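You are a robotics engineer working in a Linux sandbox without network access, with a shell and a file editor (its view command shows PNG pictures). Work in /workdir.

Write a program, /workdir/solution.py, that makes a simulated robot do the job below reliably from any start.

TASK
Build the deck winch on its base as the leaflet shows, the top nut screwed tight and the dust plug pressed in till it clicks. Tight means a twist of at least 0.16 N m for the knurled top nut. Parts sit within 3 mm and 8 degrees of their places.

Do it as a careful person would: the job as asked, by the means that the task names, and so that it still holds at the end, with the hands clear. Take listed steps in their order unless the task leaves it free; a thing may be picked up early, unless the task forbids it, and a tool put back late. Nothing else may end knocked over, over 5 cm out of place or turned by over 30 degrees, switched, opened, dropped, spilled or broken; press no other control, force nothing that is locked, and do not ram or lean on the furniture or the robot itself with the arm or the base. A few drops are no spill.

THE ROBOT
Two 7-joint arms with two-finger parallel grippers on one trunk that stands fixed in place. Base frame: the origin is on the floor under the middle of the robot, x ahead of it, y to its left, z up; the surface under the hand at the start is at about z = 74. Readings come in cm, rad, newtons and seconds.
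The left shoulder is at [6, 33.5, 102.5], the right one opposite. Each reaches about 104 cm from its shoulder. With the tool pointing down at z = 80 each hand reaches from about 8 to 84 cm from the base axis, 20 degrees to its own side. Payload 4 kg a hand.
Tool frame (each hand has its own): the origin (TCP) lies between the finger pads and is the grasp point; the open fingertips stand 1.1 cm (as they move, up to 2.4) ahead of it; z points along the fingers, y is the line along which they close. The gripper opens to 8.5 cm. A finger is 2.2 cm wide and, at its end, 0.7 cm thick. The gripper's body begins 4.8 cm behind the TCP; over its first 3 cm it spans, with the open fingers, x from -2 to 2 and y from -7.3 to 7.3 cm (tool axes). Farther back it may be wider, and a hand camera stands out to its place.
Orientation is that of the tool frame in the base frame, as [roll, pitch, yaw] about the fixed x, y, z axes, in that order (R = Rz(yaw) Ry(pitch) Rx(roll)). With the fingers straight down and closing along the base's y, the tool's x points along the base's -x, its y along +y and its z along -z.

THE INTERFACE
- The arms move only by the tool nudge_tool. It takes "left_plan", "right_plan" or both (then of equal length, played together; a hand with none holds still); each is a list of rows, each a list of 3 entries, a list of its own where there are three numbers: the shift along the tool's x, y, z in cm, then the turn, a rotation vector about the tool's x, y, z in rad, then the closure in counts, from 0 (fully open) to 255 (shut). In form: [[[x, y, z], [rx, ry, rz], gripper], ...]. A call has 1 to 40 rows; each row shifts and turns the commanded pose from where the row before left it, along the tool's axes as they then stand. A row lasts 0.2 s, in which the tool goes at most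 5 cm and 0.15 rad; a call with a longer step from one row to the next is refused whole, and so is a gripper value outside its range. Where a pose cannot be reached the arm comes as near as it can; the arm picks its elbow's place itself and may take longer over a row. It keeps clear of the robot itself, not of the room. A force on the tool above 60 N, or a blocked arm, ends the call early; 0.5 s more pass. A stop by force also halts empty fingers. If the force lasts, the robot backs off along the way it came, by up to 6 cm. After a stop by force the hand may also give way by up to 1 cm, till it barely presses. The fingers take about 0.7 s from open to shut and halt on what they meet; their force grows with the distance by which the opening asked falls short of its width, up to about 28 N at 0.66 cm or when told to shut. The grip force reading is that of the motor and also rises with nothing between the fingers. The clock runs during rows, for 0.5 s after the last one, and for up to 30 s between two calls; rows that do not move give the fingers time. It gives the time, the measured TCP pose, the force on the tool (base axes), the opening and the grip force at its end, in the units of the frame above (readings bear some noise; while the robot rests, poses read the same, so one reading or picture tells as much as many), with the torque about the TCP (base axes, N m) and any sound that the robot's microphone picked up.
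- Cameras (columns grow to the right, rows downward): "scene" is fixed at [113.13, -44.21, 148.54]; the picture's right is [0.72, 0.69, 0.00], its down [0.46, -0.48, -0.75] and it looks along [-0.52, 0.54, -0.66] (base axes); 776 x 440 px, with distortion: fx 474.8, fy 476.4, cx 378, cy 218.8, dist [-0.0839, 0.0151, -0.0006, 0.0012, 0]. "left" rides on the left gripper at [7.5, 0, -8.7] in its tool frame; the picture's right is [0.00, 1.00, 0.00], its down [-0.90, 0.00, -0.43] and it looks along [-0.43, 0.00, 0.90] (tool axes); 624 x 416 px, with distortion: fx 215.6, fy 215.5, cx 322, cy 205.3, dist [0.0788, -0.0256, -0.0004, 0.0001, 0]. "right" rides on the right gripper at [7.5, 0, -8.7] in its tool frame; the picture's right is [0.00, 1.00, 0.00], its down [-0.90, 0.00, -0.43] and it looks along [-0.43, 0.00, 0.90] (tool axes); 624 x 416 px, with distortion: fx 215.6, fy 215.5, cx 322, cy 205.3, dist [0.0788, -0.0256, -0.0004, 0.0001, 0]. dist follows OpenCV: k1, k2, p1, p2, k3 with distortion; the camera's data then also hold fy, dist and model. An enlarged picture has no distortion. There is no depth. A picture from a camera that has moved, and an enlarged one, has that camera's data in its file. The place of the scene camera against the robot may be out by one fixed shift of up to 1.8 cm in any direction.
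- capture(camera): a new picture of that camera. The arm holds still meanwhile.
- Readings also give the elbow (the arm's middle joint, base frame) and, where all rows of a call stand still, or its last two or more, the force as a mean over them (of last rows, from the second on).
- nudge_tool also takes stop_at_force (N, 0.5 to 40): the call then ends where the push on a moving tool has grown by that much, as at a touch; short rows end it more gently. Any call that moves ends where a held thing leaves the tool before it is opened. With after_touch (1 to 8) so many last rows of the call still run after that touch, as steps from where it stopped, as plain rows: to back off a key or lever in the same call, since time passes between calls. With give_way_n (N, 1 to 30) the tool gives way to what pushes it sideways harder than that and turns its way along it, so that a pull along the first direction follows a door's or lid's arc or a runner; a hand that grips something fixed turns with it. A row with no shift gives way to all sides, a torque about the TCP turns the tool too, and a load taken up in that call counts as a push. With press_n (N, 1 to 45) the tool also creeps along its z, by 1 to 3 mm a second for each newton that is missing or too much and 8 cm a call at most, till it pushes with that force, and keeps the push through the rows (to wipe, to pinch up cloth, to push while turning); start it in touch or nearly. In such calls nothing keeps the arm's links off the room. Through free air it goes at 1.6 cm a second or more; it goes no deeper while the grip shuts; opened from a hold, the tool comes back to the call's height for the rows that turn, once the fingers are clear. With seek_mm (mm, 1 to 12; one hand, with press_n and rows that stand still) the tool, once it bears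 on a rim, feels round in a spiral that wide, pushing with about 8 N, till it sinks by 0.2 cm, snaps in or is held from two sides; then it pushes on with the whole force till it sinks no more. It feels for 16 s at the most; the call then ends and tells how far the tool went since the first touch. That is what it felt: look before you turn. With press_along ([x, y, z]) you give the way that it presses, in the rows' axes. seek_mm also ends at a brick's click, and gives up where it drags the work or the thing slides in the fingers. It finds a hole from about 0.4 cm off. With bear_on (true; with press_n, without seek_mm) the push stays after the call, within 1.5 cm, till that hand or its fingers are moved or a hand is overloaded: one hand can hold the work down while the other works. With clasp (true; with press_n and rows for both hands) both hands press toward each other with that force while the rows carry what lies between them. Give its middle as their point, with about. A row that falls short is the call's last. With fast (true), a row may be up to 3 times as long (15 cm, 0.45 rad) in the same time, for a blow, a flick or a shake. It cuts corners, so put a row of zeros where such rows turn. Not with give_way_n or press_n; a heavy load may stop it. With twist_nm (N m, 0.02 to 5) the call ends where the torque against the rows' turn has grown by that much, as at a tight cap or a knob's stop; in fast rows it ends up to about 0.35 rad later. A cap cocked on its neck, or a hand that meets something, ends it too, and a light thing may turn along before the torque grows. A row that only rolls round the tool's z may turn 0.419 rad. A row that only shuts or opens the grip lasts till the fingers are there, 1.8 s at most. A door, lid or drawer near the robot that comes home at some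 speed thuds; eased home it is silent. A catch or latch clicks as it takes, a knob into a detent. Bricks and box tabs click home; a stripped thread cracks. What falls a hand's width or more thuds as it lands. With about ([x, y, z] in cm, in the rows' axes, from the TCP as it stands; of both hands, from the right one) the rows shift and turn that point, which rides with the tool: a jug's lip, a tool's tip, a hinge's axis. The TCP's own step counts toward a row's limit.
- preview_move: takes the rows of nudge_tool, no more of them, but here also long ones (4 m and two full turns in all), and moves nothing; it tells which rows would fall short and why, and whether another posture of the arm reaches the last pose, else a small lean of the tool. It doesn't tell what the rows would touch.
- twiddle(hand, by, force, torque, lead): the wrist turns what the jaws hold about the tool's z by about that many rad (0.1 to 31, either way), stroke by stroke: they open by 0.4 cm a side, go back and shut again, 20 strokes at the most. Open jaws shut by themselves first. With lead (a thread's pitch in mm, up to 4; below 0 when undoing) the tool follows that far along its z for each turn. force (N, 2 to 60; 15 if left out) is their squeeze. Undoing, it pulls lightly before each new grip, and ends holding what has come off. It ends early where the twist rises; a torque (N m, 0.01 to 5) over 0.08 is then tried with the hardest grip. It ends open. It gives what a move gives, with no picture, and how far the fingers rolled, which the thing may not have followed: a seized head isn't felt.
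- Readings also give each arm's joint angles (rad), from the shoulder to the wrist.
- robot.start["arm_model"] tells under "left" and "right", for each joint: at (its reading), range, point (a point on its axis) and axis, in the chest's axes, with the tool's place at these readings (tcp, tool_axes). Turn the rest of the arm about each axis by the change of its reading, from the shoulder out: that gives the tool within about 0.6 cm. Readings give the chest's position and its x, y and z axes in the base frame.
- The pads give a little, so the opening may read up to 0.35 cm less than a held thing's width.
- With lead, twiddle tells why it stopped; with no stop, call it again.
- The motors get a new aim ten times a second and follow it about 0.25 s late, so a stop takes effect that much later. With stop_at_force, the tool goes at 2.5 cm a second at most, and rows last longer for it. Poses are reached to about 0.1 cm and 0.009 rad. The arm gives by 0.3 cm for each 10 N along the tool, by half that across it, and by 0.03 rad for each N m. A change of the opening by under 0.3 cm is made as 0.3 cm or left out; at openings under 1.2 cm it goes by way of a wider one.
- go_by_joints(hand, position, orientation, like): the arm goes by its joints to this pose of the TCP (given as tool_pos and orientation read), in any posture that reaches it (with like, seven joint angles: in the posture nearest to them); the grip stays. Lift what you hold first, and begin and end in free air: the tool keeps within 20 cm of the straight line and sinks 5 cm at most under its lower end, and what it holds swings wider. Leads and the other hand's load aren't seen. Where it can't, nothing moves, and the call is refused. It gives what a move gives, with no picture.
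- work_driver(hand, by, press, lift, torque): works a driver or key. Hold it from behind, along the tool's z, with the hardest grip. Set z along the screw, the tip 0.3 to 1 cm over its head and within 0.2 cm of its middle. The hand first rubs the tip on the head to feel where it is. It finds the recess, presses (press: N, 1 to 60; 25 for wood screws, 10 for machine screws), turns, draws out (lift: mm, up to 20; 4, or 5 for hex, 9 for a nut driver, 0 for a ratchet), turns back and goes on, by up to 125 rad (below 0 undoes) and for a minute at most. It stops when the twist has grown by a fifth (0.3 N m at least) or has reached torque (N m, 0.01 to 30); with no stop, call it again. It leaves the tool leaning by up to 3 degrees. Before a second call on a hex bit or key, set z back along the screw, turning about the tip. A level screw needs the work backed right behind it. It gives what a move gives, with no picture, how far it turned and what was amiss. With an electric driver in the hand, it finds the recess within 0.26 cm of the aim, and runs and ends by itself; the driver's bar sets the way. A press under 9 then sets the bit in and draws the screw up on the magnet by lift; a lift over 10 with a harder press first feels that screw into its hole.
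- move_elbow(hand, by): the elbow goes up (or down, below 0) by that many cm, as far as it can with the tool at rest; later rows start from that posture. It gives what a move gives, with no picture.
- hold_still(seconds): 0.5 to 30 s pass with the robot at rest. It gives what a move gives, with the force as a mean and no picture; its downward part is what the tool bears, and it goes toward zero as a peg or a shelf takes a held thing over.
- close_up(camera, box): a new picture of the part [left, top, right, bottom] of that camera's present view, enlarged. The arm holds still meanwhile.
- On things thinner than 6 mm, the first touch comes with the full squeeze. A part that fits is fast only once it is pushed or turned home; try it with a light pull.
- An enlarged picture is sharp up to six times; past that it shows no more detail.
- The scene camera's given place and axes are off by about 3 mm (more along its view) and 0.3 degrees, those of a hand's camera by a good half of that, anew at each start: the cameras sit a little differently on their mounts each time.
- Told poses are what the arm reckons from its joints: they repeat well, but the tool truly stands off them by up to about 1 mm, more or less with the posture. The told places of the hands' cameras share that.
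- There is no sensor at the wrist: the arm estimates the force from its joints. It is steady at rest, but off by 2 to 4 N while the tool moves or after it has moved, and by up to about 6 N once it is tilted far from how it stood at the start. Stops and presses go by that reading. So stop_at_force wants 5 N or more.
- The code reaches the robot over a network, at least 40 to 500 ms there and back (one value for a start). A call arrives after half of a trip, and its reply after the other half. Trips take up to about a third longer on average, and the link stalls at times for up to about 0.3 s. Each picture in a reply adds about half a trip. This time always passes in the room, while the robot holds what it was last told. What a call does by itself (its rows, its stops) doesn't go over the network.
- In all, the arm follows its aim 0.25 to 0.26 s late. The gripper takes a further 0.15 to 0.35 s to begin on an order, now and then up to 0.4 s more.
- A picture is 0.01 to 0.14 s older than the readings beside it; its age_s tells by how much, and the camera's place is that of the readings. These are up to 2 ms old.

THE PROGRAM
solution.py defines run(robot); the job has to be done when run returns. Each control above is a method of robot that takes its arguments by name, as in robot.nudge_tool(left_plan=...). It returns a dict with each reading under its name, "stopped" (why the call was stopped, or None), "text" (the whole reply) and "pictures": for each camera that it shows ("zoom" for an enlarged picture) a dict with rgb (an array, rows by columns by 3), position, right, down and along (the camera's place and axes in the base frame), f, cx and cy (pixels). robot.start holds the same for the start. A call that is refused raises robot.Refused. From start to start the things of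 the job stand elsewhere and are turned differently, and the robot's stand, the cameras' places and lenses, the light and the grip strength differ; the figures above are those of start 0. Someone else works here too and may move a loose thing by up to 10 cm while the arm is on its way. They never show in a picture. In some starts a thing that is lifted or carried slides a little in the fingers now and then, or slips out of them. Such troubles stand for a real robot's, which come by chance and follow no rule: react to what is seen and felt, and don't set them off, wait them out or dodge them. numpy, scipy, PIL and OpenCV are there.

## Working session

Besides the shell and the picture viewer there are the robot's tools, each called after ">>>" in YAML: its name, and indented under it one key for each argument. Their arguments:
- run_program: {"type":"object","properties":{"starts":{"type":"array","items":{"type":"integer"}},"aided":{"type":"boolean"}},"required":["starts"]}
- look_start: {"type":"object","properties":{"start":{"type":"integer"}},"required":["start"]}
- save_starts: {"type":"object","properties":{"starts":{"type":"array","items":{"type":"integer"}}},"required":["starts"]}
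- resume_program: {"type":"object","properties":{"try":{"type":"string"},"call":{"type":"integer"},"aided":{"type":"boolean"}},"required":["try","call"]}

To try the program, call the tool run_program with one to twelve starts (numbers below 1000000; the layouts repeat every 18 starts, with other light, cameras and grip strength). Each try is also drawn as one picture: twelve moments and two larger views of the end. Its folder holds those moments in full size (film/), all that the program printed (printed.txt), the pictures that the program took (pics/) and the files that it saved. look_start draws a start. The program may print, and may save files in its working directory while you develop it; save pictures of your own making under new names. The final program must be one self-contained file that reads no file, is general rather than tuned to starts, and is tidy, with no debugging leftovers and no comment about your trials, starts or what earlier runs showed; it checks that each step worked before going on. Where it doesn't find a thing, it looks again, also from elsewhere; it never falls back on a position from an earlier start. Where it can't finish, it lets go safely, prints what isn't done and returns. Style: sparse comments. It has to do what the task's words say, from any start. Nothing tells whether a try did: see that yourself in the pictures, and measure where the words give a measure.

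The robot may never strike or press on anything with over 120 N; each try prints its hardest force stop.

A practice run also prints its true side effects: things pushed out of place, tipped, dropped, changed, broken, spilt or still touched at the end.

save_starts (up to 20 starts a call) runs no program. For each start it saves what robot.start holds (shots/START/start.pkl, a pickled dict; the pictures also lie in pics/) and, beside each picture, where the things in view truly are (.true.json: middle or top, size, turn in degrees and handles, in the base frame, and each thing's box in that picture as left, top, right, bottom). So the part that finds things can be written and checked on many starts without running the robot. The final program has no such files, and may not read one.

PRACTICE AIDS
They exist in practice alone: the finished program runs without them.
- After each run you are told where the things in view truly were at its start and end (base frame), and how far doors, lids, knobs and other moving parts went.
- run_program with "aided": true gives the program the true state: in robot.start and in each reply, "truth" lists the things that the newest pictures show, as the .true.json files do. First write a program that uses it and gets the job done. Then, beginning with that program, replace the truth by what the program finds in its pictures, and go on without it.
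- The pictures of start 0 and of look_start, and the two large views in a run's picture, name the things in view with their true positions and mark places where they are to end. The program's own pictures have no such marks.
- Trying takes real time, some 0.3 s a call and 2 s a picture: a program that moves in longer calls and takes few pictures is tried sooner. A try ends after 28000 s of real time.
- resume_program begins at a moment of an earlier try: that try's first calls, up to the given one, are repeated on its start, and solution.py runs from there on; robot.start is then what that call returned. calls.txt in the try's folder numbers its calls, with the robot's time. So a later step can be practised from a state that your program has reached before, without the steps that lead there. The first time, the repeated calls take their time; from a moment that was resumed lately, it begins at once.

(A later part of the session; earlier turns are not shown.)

View /workdir/tmp/a.png

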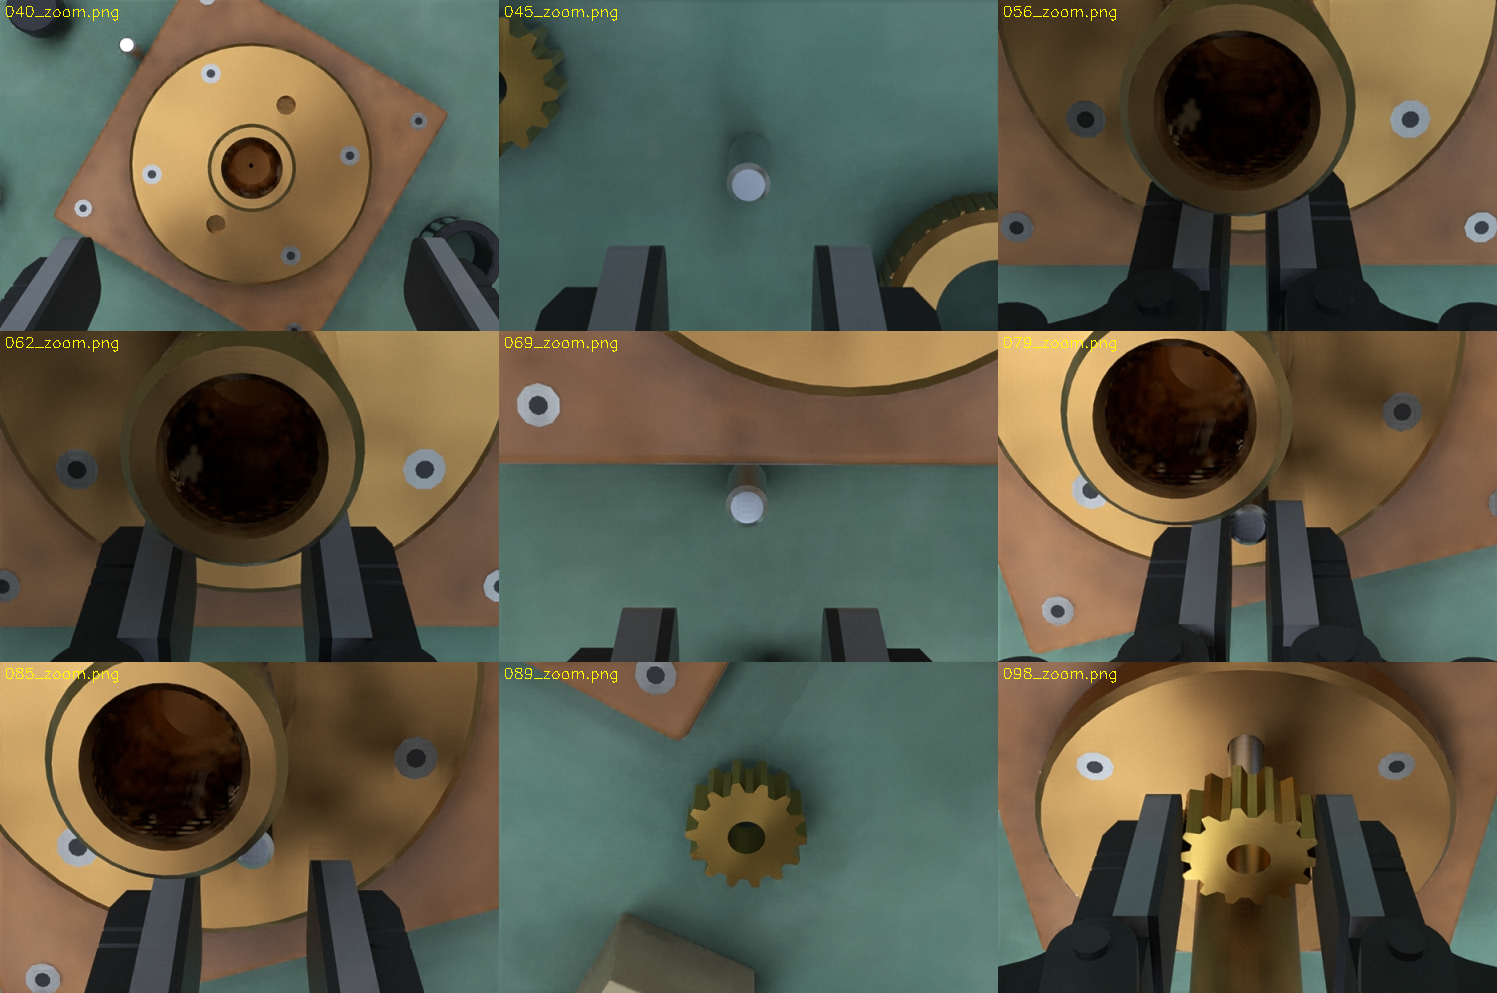

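```bash
cd /workdir; cat dev/build.py dev/hooks.py; wc -l dev/p*.py; cat dev/p1_shapes.py
```

```text
import glob, sys, re
src = "".join(open(f).read() for f in sorted(glob.glob('/workdir/dev/p[0-9]_*.py')))
if 'final' in sys.argv: src = "".join(l for l in src.splitlines(True) if not l.lstrip().startswith('note('))
else: src += open('/workdir/dev/hooks.py').read() + "".join(open(f).read() for f in sys.argv[1:])
compile(src, 'solution.py', 'exec'); open('/workdir/solution.py', 'w').write(src); print(len(src.splitlines()), 'lines')


import pickle, traceback
np.set_printoptions(precision=2, suppress=True, linewidth=200)
LOG = []
def note(*a):
    print(f"[{len(LOG)}]", *[f"{x:.2f}" if isinstance(x, (float, np.floating)) else x for x in a])
class Logger:
    def __init__(s, robot): s.robot, s.start, s.Refused = robot, robot.start, robot.Refused
    def __getattr__(s, name):
        def call(**k):
            r = getattr(s.robot, name)(**k)
            LOG.append((name, k, {a: b for a, b in r.items() if a != "pictures"}, {c: {a: b for a, b in p.items() if a != "rgb"} for c, p in r.get("pictures", {}).items()}))
            odd = [a for a in r if "reach" in a or a == "heard"]
            if odd or (r.get("stopped") and "stop_at_force" not in k): note("  *", name, r.get("stopped"), {a: r[a] for a in odd})
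            return r
        return call
_run = run
def run(robot):
    try: _run(Logger(robot))
    except Exception: traceback.print_exc(file=__import__("sys").stdout)
    finally:
        pickle.dump(LOG, open("log.pkl", "wb"))
        note("clock", [l[2]["clock"] for l in LOG if "clock" in l[2]][-1:])
  240 dev/p1_shapes.py
  145 dev/p2_vision.py
  219 dev/p3_survey.py
  267 dev/p4_plan.py
  156 dev/p5_arm.py
  264 dev/p6_job.py
 1291 total
"""Builds the deck winch as its leaflet shows. Lengths in cm, angles in rad."""
import collections
import functools
import itertools
import math

import cv2
import numpy as np

EX, EY, EZ = np.eye(3)
ZERO = np.zeros(3)
DOWN = np.diag([-1.0, 1.0, -1.0])
DEG = math.pi / 180
SIDE = {"left": 1, "right": -1}


class Trouble(Exception):
    """A step went wrong in a way that another attempt may mend."""


class GiveUp(Exception):
    """The job cannot be finished."""


def norm(v):
    return float(np.linalg.norm(v))


def rot(vector):
    return cv2.Rodrigues(np.asarray(vector, float))[0]


def rotvec(R):
    v = np.array([R[2, 1] - R[1, 2], R[0, 2] - R[2, 0], R[1, 0] - R[0, 1]]) / 2
    return v * math.atan2(norm(v), (np.trace(R) - 1) / 2) / max(norm(v), 1e-12)


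def attitude(yaw, tilt):
    """Tool axes with the jaws' line level; a positive tilt lifts the camera's side."""
    return rot(EZ * yaw) @ DOWN @ rot(EY * tilt)


def wrap(angle):
    return (angle + math.pi) % (2 * math.pi) - math.pi


class Frame:
    def __init__(self, o, R=np.eye(3)):
        self.o, self.R = np.array(o, float), R

    def __call__(self, points):
        return np.asarray(points, float) @ self.R.T + self.o

    def __matmul__(self, other):
        return Frame(self(other.o), self.R @ other.R)

    def inverse(self):
        return Frame(-self.R.T @ self.o, self.R.T)

    def moved(self, shift, turn=ZERO):
        return Frame(self.o + shift, rot(turn) @ self.R)


def tool_frame(pose):
    """A pose is (x, y, z, yaw, tilt)."""
    return Frame(pose[:3], attitude(*pose[3:]))


def circle(x, y, z, r, gap=0.09):
    """Points on a level circle, and the tangents there."""
    a = np.linspace(0, 2 * math.pi, int(np.clip(2 * math.pi * r / gap, 24, 120)), endpoint=False)
    return (np.c_[x + r * np.cos(a), y + r * np.sin(a), z + 0 * a], np.c_[-np.sin(a), np.cos(a), 0 * a])


def line(a, b, n):
    a, b = np.array(a, float), np.array(b, float)
    return a + np.linspace(0.06, 0.94, n)[:, None] * (b - a), np.tile((b - a) / norm(b - a), (n, 1))


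def joined(edges):
    return np.concatenate([e[0] for e in edges]), np.concatenate([e[1] for e in edges])


class Turned:
    """A turned shape: its outline as (radius, height) and the rims that show as edges."""
    RES = 0.02

    def __init__(self, outline, rims, extra=()):
        self.outline = np.array(outline, float)
        self.radius, self.height = self.outline.max(0)
        self.rims = joined([circle(0, 0, z, r) for r, z in rims] + list(extra))
        body = np.zeros((int(self.height / self.RES) + 8, int(self.radius / self.RES) + 8), np.uint8)
        both = np.where(self.outline[:, :1] == 0, self.outline - [1, 0], self.outline)
        cv2.fillPoly(body, [np.round(both / self.RES + [0, 3]).astype(np.int32)], 1)
        self.body = cv2.erode(body, np.ones((5, 5), np.uint8))
        skin = [np.linspace(a, b, int(norm(b - a) / 0.15) + 2) for a, b in zip(self.outline, np.roll(self.outline, 1, 0))]
        self.cloud = np.concatenate([circle(0, 0, z, r, 0.15)[0] for r, z in np.concatenate(skin)])

    def hides(self, points, eye):
        rays, size = eye - points, math.hypot(2 * self.radius, self.height)
        rays /= np.linalg.norm(rays, axis=1, keepdims=True)
        nearest = np.maximum(((EZ * self.height / 2 - points) * rays).sum(1) - size / 2, 0)
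        steps = nearest[:, None] + np.linspace(0.25, 1, 60) ** 3 * size
        q = points[:, None] + rays[:, None] * steps[..., None]
        i = np.clip(q[..., 2] / self.RES + 3.5, 0, self.body.shape[0] - 1).astype(int)
        j = np.minimum(np.hypot(q[..., 0], q[..., 1]) / self.RES + 0.5, self.body.shape[1] - 1).astype(int)
        return self.body[i, j].any(1)

    def edges(self, eye):
        edges, far = [self.rims], math.hypot(eye[0], eye[1])
        for (r, z0), (r1, z1) in zip(self.outline, self.outline[1:]):
            if r == r1 and z1 - z0 > 0.6 and 0 < r < far:
                for s in (-1, 1):
                    a = math.atan2(eye[1], eye[0]) + s * math.acos(r / far)
                    x, y = r * math.cos(a), r * math.sin(a)
                    edges.append(line((x, y, z0), (x, y, z1), int(min(z1 - z0, 3) * 7 * far / norm(eye)) + 2))
        points, tangents = joined(edges)
        seen = ~self.hides(points, eye)
        return points[seen], tangents[seen]


class Wires:
    def __init__(self, edges):
        self.all = joined(edges)

    def edges(self, eye):
        return self.all


class Group:
    """Things as one shape in a frame; those in `hiding` only hide the others."""

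    def __init__(self, frame, shown, hiding=()):
        self.shown, self.hiding = ([(t.part, frame.inverse() @ t.frame) for t in some] for some in (shown, hiding))

    def edges(self, eye):
        edges = []
        for shape, frame in self.shown:
            points, tangents = shape.edges(frame.inverse()(eye))
            points, tangents = frame(points), tangents @ frame.R.T
            for other, place in self.shown + self.hiding:
                if place is not frame:
                    seen = ~other.hides(place.inverse()(points), place.inverse()(eye))
                    points, tangents = points[seen], tangents[seen]
            edges.append((points, tangents))
        return joined(edges)


class Part(Turned):
    """spot: height, inner and outer radius of a face in the part's colour.

    grip: the width there, the lowest and highest height of that band, and where the pads had best end.
    """

    def __init__(self, name, outline, rims, colour, spot, grip, two_way=False):
        super().__init__(outline, rims or [corner for corner in outline if corner[0]])
        self.name, self.colour, self.spot, self.two_way = name, colour, spot, two_way
        self.width, *self.band, self.pad_end = grip
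        if self.width / 2 > self.radius:
            self.radius = self.width / 2
            self.cloud = np.r_[self.cloud, circle(0, 0, self.band[1], self.radius)[0]]


def ring(bore, radius, height, bevel):
    half = [(bore, bevel), (bore + bevel, 0), (radius - bevel, 0), (radius, bevel)]
    return half + [(r, height - z) for r, z in half[::-1]]


PIN = Part("gear pin", [(0, 0), (0.3, 0), (0.4, 0.1), (0.4, 2.4), (0.3, 2.5), (0, 2.5)],
           None, "bare", (2.5, 0, 0.33), (0.8, 1.2, 2.4, 1.2), True)
GEAR = Part("gear", [(0.43, 0), (1.16, 0), (1.16, 1.2), (0.43, 1.2)],
            [(0.43, 1.2), (0.43, 1.2), (1.16, 1.2), (1.4, 1.2), (0.43, 0)],
            "brass", (1.2, 0.5, 1.2), (2.8, 0.25, 1.2, 0.25), True)
WASHER = Part("thrust washer", ring(1.25, 2.2, 0.4, 0.08), None,
              "red", (0.4, 1.3, 2.15), (4.4, 0.04, 0.36, -0.3), True)
BEARING = Part("roller bearing", ring(1.25, 1.8, 1.8, 0.12), None,
               "black", (1.8, 1.3, 1.75), (3.6, 0.35, 1.7, 0.35), True)
SPACER = Part("bearing spacer", ring(1.25, 1.75, 1.2, 0.08), None,
              "white", (1.2, 1.3, 1.7), (3.5, 0.25, 1.15, 0.25), True)
SHAFT = Part("drive shaft", [(0, 0), (0.7, 0), (0.7, 5.0), (1.1, 5.0), (1.1, 6.4), (0.6, 6.4), (0.6, 5.4), (0, 5.4)],
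             [(0.64, 0), (0.7, 0.06), (1.1, 5.0), (1.1, 6.34), (1.04, 6.4), (0.6, 6.4)],
             "bare", (6.4, 0.65, 1.05), (2.2, 5.2, 6.35, 5.2))
DRUM = Part("drum", [(4.8, 0), (5.3, 0), (5.3, 1.5), (5.0, 2.1), (2.5, 3.5), (2.5, 5.1), (2.9, 5.6), (2.9, 6.87),
                     (2.82, 6.95), (1.87, 6.95), (1.87, 2), (4.8, 1.5)],
            [(1.87, 6.95), (2.82, 6.95), (2.9, 6.87), (5.0, 2.1)], "bare", (2.1, 3.4, 4.8), (5.8, 5.6, 6.85, 4.5))
NUT = Part("top nut", [(1.225, 0), (2.0, 0), (2.2, 0.2), (2.2, 1.2), (2.0, 1.4), (1.225, 1.4)],
           None, "brass", (1.4, 1.3, 2.0), (4.5, 0.25, 1.2, 0.25), True)
PLUG = Part("dust plug", [(0, 0), (0.55, 0), (0.55, 1.0), (1.25, 1.0), (1.25, 1.68), (1.13, 1.8), (0, 1.8)],
            [(1.25, 1.0), (1.25, 1.68), (1.13, 1.8), (0.55, 0)], "black", (1.8, 0, 1.2), (2.5, 1.0, 1.7, 0.7))
COUNTS = {DRUM: 1, NUT: 1, WASHER: 1, BEARING: 2, SPACER: 1, GEAR: 2, PLUG: 1, SHAFT: 1, PIN: 2}

STAND, PLATE, DISC, COLLAR, POST, PIN_CIRCLE = 0.8, 1.5, 2.7, 4.3, 10.8, 3.1
SIGNS = list(itertools.product((-1, 1), repeat=2))
BASE = Turned(
    [(0, 0), (5.5, 0), (5.5, DISC - 0.2), (5.3, DISC), (1.6, DISC), (1.6, COLLAR), (1.2, COLLAR), (1.2, POST - 0.12),
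     (1.08, POST), (0, POST)], [(5.3, DISC), (1.08, POST), (0.82, POST)],
    [circle(x * a, y * b, z + 0.03, r) for x, y in SIGNS for a, b, z in ((3.6, 2.6, DISC), (5.8, 5.8, PLATE))
     for r in (0.175, 0.38)] + [circle(0, y * PIN_CIRCLE, DISC, 0.43, 0.05) for y in (-1, 1)])

# The leaflet's frame lies mid-way along its foot, with x pointing to the reader.
SHEET_HALF, SHEET_RUN, SHEET_TOP, SHEET_DEPTH = 21.0, 13.6, 26.5, 19.3
SHEET = Wires([line((0, -SHEET_HALF, 0.1), (0, SHEET_HALF, 0.1), 60),
               line((-SHEET_RUN, -SHEET_HALF, SHEET_TOP), (-SHEET_RUN, SHEET_HALF, SHEET_TOP), 20)]
              + [line((0, y, 0.1), (-SHEET_RUN, y, SHEET_TOP), 40) for y in (-SHEET_HALF, SHEET_HALF)])
SHEET_BULK = np.array([(x + (-SHEET_RUN - x) * k, y, (SHEET_TOP + 1) * k) for x in (0.7, -SHEET_DEPTH - 1)
                       for k in np.linspace(0, 1, 12) for y in np.linspace(-SHEET_HALF - 1, SHEET_HALF + 1, 18)])

OPEN = 8.53


def tip_ahead(width):
    """How far the fingertips stand ahead of the TCP at an opening."""
    return math.sqrt(5.75 ** 2 - (3.7 - (OPEN - width) / 2) ** 2) - 3.3


def hand_boxes(width):
    """The hand as (low, high) corners in the tool frame; the pads come first."""
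    h, t = width / 2, tip_ahead(width)
    finger = [(1.1, h, h + 0.7, t - 3.75, t), (0.85, h + 0.7, h + 1.4, t - 3.75, t - 0.7),
              (1.4, h + 0.1, h + 2.0, t - 5.2, t - 3.6), (1.4, h + 1.4, h + 3.2, t - 10, t - 4.1)]
    for k in (0.2, 0.5, 0.8):
        y, z = (h + 0.75) * (1 - k) + 1.32 * k, (t - 4.44) * (1 - k) - 7.75 * k
        finger.append((1.95, y - 0.75, y + 0.9, z - 0.9, z + 0.9))
    boxes = [((-x, min(s * y0, s * y1), z0), (x, max(s * y0, s * y1), z1))
             for x, y0, y1, z0, z1 in finger for s in (-1, 1)]
    boxes += [((-2, -4.4, -9), (2, 4.4, -6.1)), ((-3.2, -2, -9), (3.2, 2, -6.9)), ((-3.8, -4.3, -22), (3.8, 4.3, -8.6)),
              ((-5.3, -1.6, -12.3), (-2.9, 1.6, -8.4)), ((3, -4.6, -16), (7.7, 4.6, -13.3)),
              ((3, -1.3, -12.5), (9.8, 1.3, -8.2))]
    return np.array(boxes, float)


def pad_edges(width):
    h, t, edges = width / 2, tip_ahead(width), []
    for s in (-1, 1):
        edges += [line((-1.1, s * h, t - 0.7), (-1.1, s * h, t - 3.7), 25),
                  line((-0.55, s * h, t), (0.55, s * h, t), 12),
                  line((0.97, s * (h + 0.1), t - 0.14), (0.97, s * (h + 0.6), t - 0.14), 25),
                  line((1.1, s * (h + 0.7), t - 0.5), (1.1, s * (h + 0.7), t - 3.7), 20),
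                  line((1.1, s * (h + 0.2), t - 3.75), (1.1, s * (h + 0.7), t - 3.75), 15)]
    return Wires(edges)
```

```bash
cd /workdir; cat dev/p2_vision.py dev/p3_survey.py
```

```text
# ---------------------------------------------------------------- pictures

class View:
    """A picture without distortion, with its camera's frame and the hand that it shows."""

    def __init__(self, picture, camera, tool=None, width=OPEN):
        self.camera, self.tool, self.width = camera, tool, width
        self.K = np.array([[picture["f"], 0, picture["cx"]], [0, picture.get("fy", picture["f"]), picture["cy"]],
                           [0, 0, 1.0]])
        rgb = np.asarray(picture["rgb"], np.float32)[..., :3]
        self.valid = np.ones(rgb.shape[:2], np.float32)
        if picture.get("dist") is not None:
            dist = np.array(picture["dist"], float)
            rgb, self.valid = cv2.undistort(rgb, self.K, dist), cv2.undistort(self.valid, self.K, dist)
        self.valid = cv2.erode((self.valid > 0.99).astype(np.float32), np.ones((5, 5)), borderValue=0)
        self.rgb = cv2.GaussianBlur(rgb, (0, 0), 0.8)
        root = np.sqrt(self.rgb + 10)
        self.slopes = [cv2.Sobel(root, -1, *d, ksize=3, scale=1 / 8) for d in ((1, 0), (0, 1))]
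        self.grain = float(np.median(np.linalg.norm(self.slopes[0], axis=2)[self.valid > 0]))
        self.masks = {}

    def pixels(self, points):
        q = (np.asarray(points) - self.camera.o) @ self.camera.R @ self.K.T
        return q[..., :2] / np.maximum(q[..., 2:], 0.5)

    def scale(self, point):
        """Pixels to the cm at a point."""
        return self.K[0, 0] / max(float((point - self.camera.o) @ self.camera.R[:, 2]), 0.5)

    @staticmethod
    def read(image, uv):
        flat = np.clip(uv, -9, 9999).astype(np.float32).reshape(len(uv), -1, 2)
        return cv2.remap(image, flat, None, cv2.INTER_LINEAR).reshape(uv.shape[:-1] + image.shape[2:])

    def sees(self, points, margin=0.06):
        seen = self.read(self.valid, self.pixels(points)) > 0.99
        if self.tool is not None:
            local = self.tool.inverse()
            start, boxes = local(points)[:, None], hand_boxes(self.width)[:-2]
            ray = local(self.camera.o) - start + 1e-9
            a, b = (boxes[:, 0] - margin - start) / ray, (boxes[:, 1] + margin - start) / ray
            seen &= ~(np.maximum(np.minimum(a, b).max(2), 0) < np.minimum(np.maximum(a, b).min(2), 1)).any(1)
        return seen

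    def blank(self, points):
        """Leaves out what lies behind a convex thing."""
        points = points[(points - self.camera.o) @ self.camera.R[:, 2] > 2]
        if len(points) > 2:
            cv2.fillConvexPoly(self.valid, cv2.convexHull(np.clip(self.pixels(points), -9e3, 9e3).astype(np.int32)), 0)
            self.masks = {}

    def mask(self, name):
        """Where the picture has a kind of colour, judged against the green bench top."""
        if not self.masks:
            r, g, b = np.moveaxis(self.rgb + 6, 2, 0)
            green = (g > 1.13 * r) & (g > 0.93 * b) & (self.valid > 0)
            top = np.median(self.rgb[green] + 6, 0) if green.mean() > 0.02 else np.array([100, 138, 124])
            red, blue, light = np.log(r / g * top[1] / top[0]), np.log(b / g * top[1] / top[2]), g / top[1]
            bench = (red < 0.15) & (red > -0.25) & (abs(blue) < 0.16) & (light > 0.45) & (light < 1.6)
            free = self.valid.copy()
            for box in [] if self.tool is None else hand_boxes(self.width)[:-2] + [[-0.25], [0.25]]:
                corners = self.pixels(self.tool(list(itertools.product(*box.T))))
                cv2.fillConvexPoly(free, cv2.convexHull(np.clip(corners, -3e3, 3e3).astype(np.int32)), 0)
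            kinds = {"bench": bench, "bare": ~bench & (blue > -0.08), "red": red > 0.95,
                     "black": (light < 0.62) & (blue > -0.07) & (red < 0.6) & ~bench,
                     "white": ~bench & (light > 0.9) & (blue > -0.02) & (red < 0.6),
                     "brass": (red < 0.95) & ((blue < -0.3) | (blue < -0.12) & (g > 235))}
            self.masks = {kind: found & (free > 0) for kind, found in dict(kinds, free=True).items()}
        return self.masks[name].astype(np.float32)

    def profiles(self, points, tangents, reach):
        """Normals of the model's edges, and offsets and strengths of the picture's edges along them."""
        uv = self.pixels(points)
        along = self.pixels(points + 0.01 * tangents) - uv
        along /= np.linalg.norm(along, axis=1, keepdims=True) + 1e-12
        normal = along[:, ::-1] * [1, -1]
        offsets = np.arange(-reach - 1, reach + 2.0)
        at = uv[:, None] + normal[:, None] * offsets[:, None]
        gx, gy = (self.read(s, at) for s in self.slopes)
        across, askew = (np.linalg.norm(gx * d[:, None, :1] + gy * d[:, None, 1:], axis=2) for d in (normal, along))
        a, b, c = across[:, :-2], across[:, 1:-1], across[:, 2:]
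        clear = np.maximum(b - 1.5 * askew[:, 1:-1] - self.grain, 0)
        strength = (b > a) * (b >= c) * clear / (clear + 0.06) * (self.read(self.valid, at[:, 1:-1]) > 0.99)
        return normal, offsets[1:-1] + np.clip((a - c) / (2 * (a - 2 * b + c) - 1e-9), -0.5, 0.5), strength


def shifts(*directions):
    return [(np.array(d, float), ZERO) for d in directions]


FLAT = shifts(EX, EY)
SPIN = [(ZERO, EZ * 0.2)]


def fit(views, shape, frame, moves, reach, stiffness=0.0, margin=0.06):
    """Moves a shape till its edges lie on the pictures' edges; gives its frame and the share of edges met.

    moves are (shift, turn) pairs; the first two are searched within reach, the rest only refined.
    """
    support, total = 0.0, np.zeros(len(moves))
    for coarse in (True, False):
        rows = []
        for view in views:
            points, tangents = shape.edges(frame.inverse()(view.camera.o))
            points, tangents = frame(points), tangents @ frame.R.T
            seen = view.sees(points, margin) if len(points) else np.zeros(0, bool)
            if seen.sum() < max(12, 0.2 * len(seen)):
                continue
            points, tangents, scale = points[seen], tangents[seen], view.scale(frame.o)
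            blur = max(1.2, scale * reach / 14) if coarse else 1.5
            span = int(min(scale * reach * 1.5, 150) + 3 * blur) if coarse else 6
            normal, offset, strength = view.profiles(points, tangents, span)
            gains = [((view.pixels(points + 0.01 * (v + np.cross(w, points - frame.o))) - view.pixels(points))
                      * normal).sum(1) / 0.01 for v, w in moves]
            rows.append((np.stack(gains, 1), offset, strength, blur, span))
        if not rows:
            return frame, 0.0
        step = np.zeros(len(moves))
        if coarse:
            ticks = np.linspace(-reach, reach, 29)
            grid = np.array(list(itertools.product(ticks, ticks)))
            score = -1e-3 * (grid ** 2).sum(1)
            for gain, _, strength, blur, span in rows:
                gaps = np.arange(2 * span + 1)
                bell = np.exp(-0.5 * ((gaps[:, None] - gaps) / blur) ** 2).astype(np.float32)
                spread = np.minimum(strength @ bell, 1)
                index = np.clip(np.round(gain[:, :2] @ grid.T).astype(int) + span, 0, 2 * span)
                score = score + np.take_along_axis(spread, index, 1).sum(0)
            step[:2] = grid[score.argmax()]
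        for share in (1, 1, 0.7, 0.7, 0.4, 0.4, 0.2, 0, 0):
            lhs, rhs, met = np.diag(stiffness + np.full(len(moves), 1.0)), -stiffness * (total + step), []
            for gain, offset, strength, blur, _ in rows:
                miss = offset - (gain @ step)[:, None]
                weight = strength * np.exp(-0.5 * (miss / (1 + share * (1.3 * blur - 1))) ** 2)
                pick = np.arange(len(gain)), weight.argmax(1)
                lhs += (gain.T * weight[pick]) @ gain
                rhs = rhs + (gain.T * weight[pick]) @ miss[pick]
                met.append(weight[pick])
            step += np.linalg.solve(lhs, rhs)
        total += step
        support = float(np.concatenate(met).mean())
        frame = frame.moved(step @ np.array([m[0] for m in moves]), step @ np.array([m[1] for m in moves]))
    return frame, support


# ---------------------------------------------------------------- finding things

CELL = 0.2


class Raster:
    """A level grid over the bench; rows run along x, columns along y."""

    def __init__(self, low, high):
        self.low = np.array(low, float)
        self.shape = tuple(int(n) for n in np.ceil((np.array(high) - self.low) / CELL))
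        self.xy = self.low + CELL * np.moveaxis(np.indices(self.shape), 0, 2)

    def index(self, points):
        i, j = (np.clip((points[..., k] - self.low[k]) / CELL + 0.5, 0, self.shape[k] - 1).astype(int) for k in (0, 1))
        return i * self.shape[1] + j

    def warp(self, view, image, z):
        axes = np.stack([EY * CELL, EX * CELL, np.r_[self.low, z] - view.camera.o], 1)
        return cv2.warpPerspective(image, view.K @ view.camera.R.T @ axes, self.shape[::-1],
                                   flags=cv2.INTER_LINEAR | cv2.WARP_INVERSE_MAP)

    def share(self, views, colour, z):
        """For each cell at height z, how much of what sees it sees that colour; -1 where nothing does."""
        hits, looks = np.zeros((2,) + self.shape, np.float32)
        for view in views:
            along = view.camera.R[:, 2]
            depth = self.xy @ along[:2] + z * along[2] - view.camera.o @ along
            weight = ((depth > 3) * np.minimum(view.K[0, 0] / np.maximum(depth, 3), 20) ** 2).astype(np.float32)
            hits += weight * self.warp(view, view.mask(colour), z)
            looks += weight * self.warp(view, view.mask("free"), z)
        return np.where(looks > 4, hits / np.maximum(looks, 4), -1)

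    def peaks(self, score, floor, apart):
        score = score.copy()
        while score.max() > floor:
            i, j = np.unravel_index(score.argmax(), score.shape)
            yield self.xy[i, j], float(score[i, j])
            cv2.circle(score, (int(j), int(i)), int(apart / CELL), floor, -1)


def ring_mean(share, inner, outer):
    """The mean of a share over a ring about each cell, and how much of that ring was seen."""
    n = int(outer / CELL) + 1
    r = np.hypot(*np.mgrid[-n:n + 1, -n:n + 1]) * CELL
    kernel = (np.clip((outer - r) / CELL + 0.5, 0, 1) * np.clip((r - inner) / CELL + 0.5 + (inner == 0), 0, 1))
    kernel = (kernel / kernel.sum()).astype(np.float32)
    total, seen = (cv2.filter2D(m.astype(np.float32), -1, kernel, borderType=cv2.BORDER_CONSTANT)
                   for m in (np.maximum(share, 0), share >= 0))
    return total / np.maximum(seen, 0.4)


def sharpest(views, point, n):
    seeing = [v for v in views if v.sees(np.array([point]))[0]]
    return sorted(seeing, key=lambda v: -v.scale(point))[:n]


def find_leaflet(views, raster, level):
    """Its foot is a straight white edge on the bench, with bare bench before it and at both its ends."""
    white, bench = (cv2.resize(np.maximum(raster.share(views, c, level + 0.3), 0), None, fx=0.25, fy=0.25,
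                               interpolation=cv2.INTER_AREA) for c in ("white", "bench"))
    i, j = np.mgrid[-32:33, -32:33] * 4 * CELL
    best = 0.0, None
    for yaw in np.arange(0, 360, 3) * DEG:
        x, y = i * math.cos(yaw) + j * math.sin(yaw), abs(j * math.cos(yaw) - i * math.sin(yaw))
        inside, front = (x < 0) & (x > -2.4) & (y < SHEET_HALF), (x > 0) & (x < 2.4) & (y < SHEET_HALF)
        ends = (abs(x) < 2) & (y > SHEET_HALF) & (y < SHEET_HALF + 2.5)
        score = sum(cv2.filter2D(m, -1, (w * k / k.sum()).astype(np.float32), borderType=cv2.BORDER_CONSTANT)
                    for m, k, w in ((white, inside, 0.6), (bench, front, 0.3), (bench, ends, 0.1)))
        if score.max() > best[0]:
            cell = np.array(np.unravel_index(score.argmax(), score.shape))
            best = float(score.max()), Frame(np.r_[raster.low + (4 * cell + 1.5) * CELL, level], rot(EZ * yaw))
    if best[0] < 0.65:
        return None
    wide = [v for v in views if v.K[0, 0] < 300]
    frame = fit(wide, SHEET, best[1], FLAT + [(ZERO, EZ * 0.05)], 1.5)[0]
    return frame


def find_base(views, raster, level):
    share = raster.share(views, "brass", level + DISC)
    score = ring_mean(share, 0, 5.3) - ring_mean(share, 5.8, 8)
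    for xy, _ in raster.peaks(score, 0.4, 6):
        near = sharpest(views, np.r_[xy, level + DISC], 6)
        tries = [fit(near[:2], BASE, Frame(np.r_[xy, level], rot(EZ * yaw)), FLAT + SPIN, 0.8)
                 for yaw in np.arange(0, 180, 6) * DEG]
        frame = max(tries, key=lambda t: t[1])[0]
        frame, support = fit(near, BASE, frame, FLAT + SPIN + shifts(EZ), 0.3)
        if support > 0.3:
            return frame
    return None


def standing_parts(views, raster, part, level, allowed):
    """Places where the pictures look like that part standing at a level, as (support, frame)."""
    z, inner, outer = part.spot
    share = raster.share(views, part.colour, level + z)
    edge = part.radius if part is DRUM else max(r for r, h in part.outline if h > z - 0.3)
    score = ring_mean(share, inner, outer) - ring_mean(share, edge + 0.25, edge + 0.9)
    found = []
    for xy, _ in itertools.islice(raster.peaks(score * allowed, 0.4, part.radius + 0.4), 20):
        frame = Frame(np.r_[xy, level])
        frame, support = fit(sharpest(views, frame.o + EZ * z, 4), part, frame, FLAT, 0.5 + 0.1 * part.radius)
        found.append((support, frame))
    return found


def other_things(views, raster, level, known):
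    """Heights of all else: the most that fits the silhouettes, and flat tops for the small blocks."""
    solid, heights = ~known, np.zeros(raster.shape, np.float32)
    steps = (0.1, 0.5, 1, 1.5, 2, 3, 4, 6, 8)
    for low, high in zip(steps, steps[1:]):
        solid = solid & (raster.share(views, "bench", level + low) < 0.12)
        heights[solid] = high
    n, labels, stats, _ = cv2.connectedComponentsWithStats((heights > 0).astype(np.uint8))
    area = stats[:, cv2.CC_STAT_AREA] * CELL ** 2
    heights[area[labels] < 0.3] = 0
    for i in np.flatnonzero((area > 10) & (area < 80)):
        middle, size, turn = cv2.minAreaRect(cv2.findNonZero((labels == i).astype(np.uint8)))
        if stats[i, cv2.CC_STAT_AREA] < 0.8 * size[0] * size[1]:
            continue
        corners = cv2.boxPoints(((0, 0), np.add(size, 1), turn))[:, ::-1] * CELL
        top = Wires([line(np.r_[a, 0], np.r_[b, 0], 20) for a, b in zip(corners, np.roll(corners, 1, 0))])
        foot = np.r_[raster.low + CELL * np.array(middle[::-1]), level]
        near, tops = sharpest(views, foot, 6), np.arange(0.8, 4.1, 0.2)
        support = [fit(near, top, Frame(foot + EZ * z), FLAT, 0.1)[1] for z in tops]
        if max(support) > 0.4:
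            outline = np.round(cv2.boxPoints((middle, size, turn))).astype(np.int32)
            cv2.fillConvexPoly(heights, outline, tops[np.argmax(support)] + 0.15)
    return heights


class Thing:
    def __init__(self, part, frame):
        self.part, self.frame = part, frame

    def middle(self):
        return self.frame([0, 0, self.part.height / 2])


class Bench:
    """What stands where."""

    def __init__(self):
        self.raster = Raster((20, -66), (106, 66))
        self.level = 74.0
        self.base = self.leaflet = self.others = None
        self.loose, self.fitted, self.mirages = [], [], []

    def within(self, frame):
        return np.moveaxis((self.raster.xy - frame.o[:2]) @ frame.R[:2, :2], 2, 0)

    def read(self, views):
        raster = self.raster
        self.leaflet = find_leaflet(views, raster, self.level) or self.leaflet
        self.base = self.base or find_base(views, raster, self.level)
        if self.base is None or self.leaflet is None:
            return False
        for view in views:
            view.blank(self.leaflet(SHEET_BULK))
        floor = np.maximum(raster.share(views, "bench", self.level + 0.1), 0)
        top = np.zeros(raster.shape, np.uint8)
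        cv2.fillConvexPoly(top, cv2.convexHull(cv2.findNonZero(cv2.erode(np.uint8(floor > 0.8), np.ones((11, 11))))), 1)
        plate = abs(self.within(self.base)).max(0)
        self.loose = []
        for part, count in COUNTS.items():
            count -= sum(thing.part is part for thing in self.fitted)
            allowed = (top > 0) & (plate > 7) & (ring_mean(floor, part.radius + 0.3, part.radius + 1.5) > 0.3)
            levels = [] if not count else [0, STAND] if part is WASHER else [0]
            found = [f for z in levels for f in standing_parts(views, raster, part, self.level + z, allowed)]
            for support, frame in sorted(found, key=lambda f: -f[0]):
                if count and support > 0.3 and self.room_for(Thing(part, frame)):
                    self.loose.append(Thing(part, frame))
                    count -= 1
        x, y = self.within(self.leaflet)
        known = (plate < 7.4) | ((x < 1.5) & (x > -SHEET_DEPTH) & (abs(y) < SHEET_HALF + 2))
        for thing in self.loose:
            if thing.frame.o[2] < self.level + STAND / 2:
                known |= np.hypot(*self.within(thing.frame)) < thing.part.radius + 0.35
        self.others = other_things(views, raster, self.level, known)
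        return True

    def room_for(self, new):
        rivals = self.loose + [thing for thing in self.mirages if thing.part is new.part]
        return all(norm((new.middle() - t.middle())[:2]) > max(new.part.radius, t.part.radius) + 0.2 for t in rivals)

    def room(self, without=None, post=True):
        heights = self.others + np.float32(self.level)
        heights[abs(self.within(self.base)).max(0) < 7.05] = self.level + PLATE
        x, y = self.within(self.leaflet)
        roof = np.minimum((0.3 - x) / SHEET_RUN, (x + SHEET_DEPTH + 1) / (SHEET_DEPTH - SHEET_RUN))
        np.maximum(heights, self.level + np.minimum(roof, 1) * SHEET_TOP * (abs(y) < SHEET_HALF + 0.3), out=heights)
        points = np.concatenate([self.base(BASE.cloud[post | (BASE.cloud[:, 2] <= COLLAR)])]
                                + [t.frame(t.part.cloud) for t in self.loose + self.fitted if t is not without])
        np.maximum.at(heights.reshape(-1), self.raster.index(points), points[:, 2])
        return Room(self, heights)


class Room:
    """The heights on the bench, widened by each of several gaps."""
    GAPS = (0.2, 0.4, 0.8, 1.4)

    def __init__(self, bench, heights):
        self.raster, self.level, self.leaflet = bench.raster, bench.level, bench.leaflet
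        discs = [cv2.getStructuringElement(cv2.MORPH_ELLIPSE, (2 * round(gap / CELL) + 1,) * 2) for gap in self.GAPS]
        self.heights = np.stack([cv2.dilate(heights, disc).reshape(-1) for disc in discs])

    def clearance(self, points):
        """For each gap, how far sets of points stand over all that is near them."""
        return (points[..., 2].astype(np.float32) - self.heights.take(self.raster.index(points), 1)).min(-1)

    def off_leaflet(self, points):
        x, y, z = self.leaflet.inverse()(points).T
        back = SHEET_DEPTH - SHEET_RUN
        faces = [(x * SHEET_TOP + z * SHEET_RUN) / math.hypot(SHEET_TOP, SHEET_RUN), z - SHEET_TOP,
                 (z * back - (x + SHEET_DEPTH) * SHEET_TOP) / math.hypot(SHEET_TOP, back)]
        return np.hypot(np.maximum(np.max(faces, 0), 0), np.maximum(abs(y) - SHEET_HALF, 0)).min()
```

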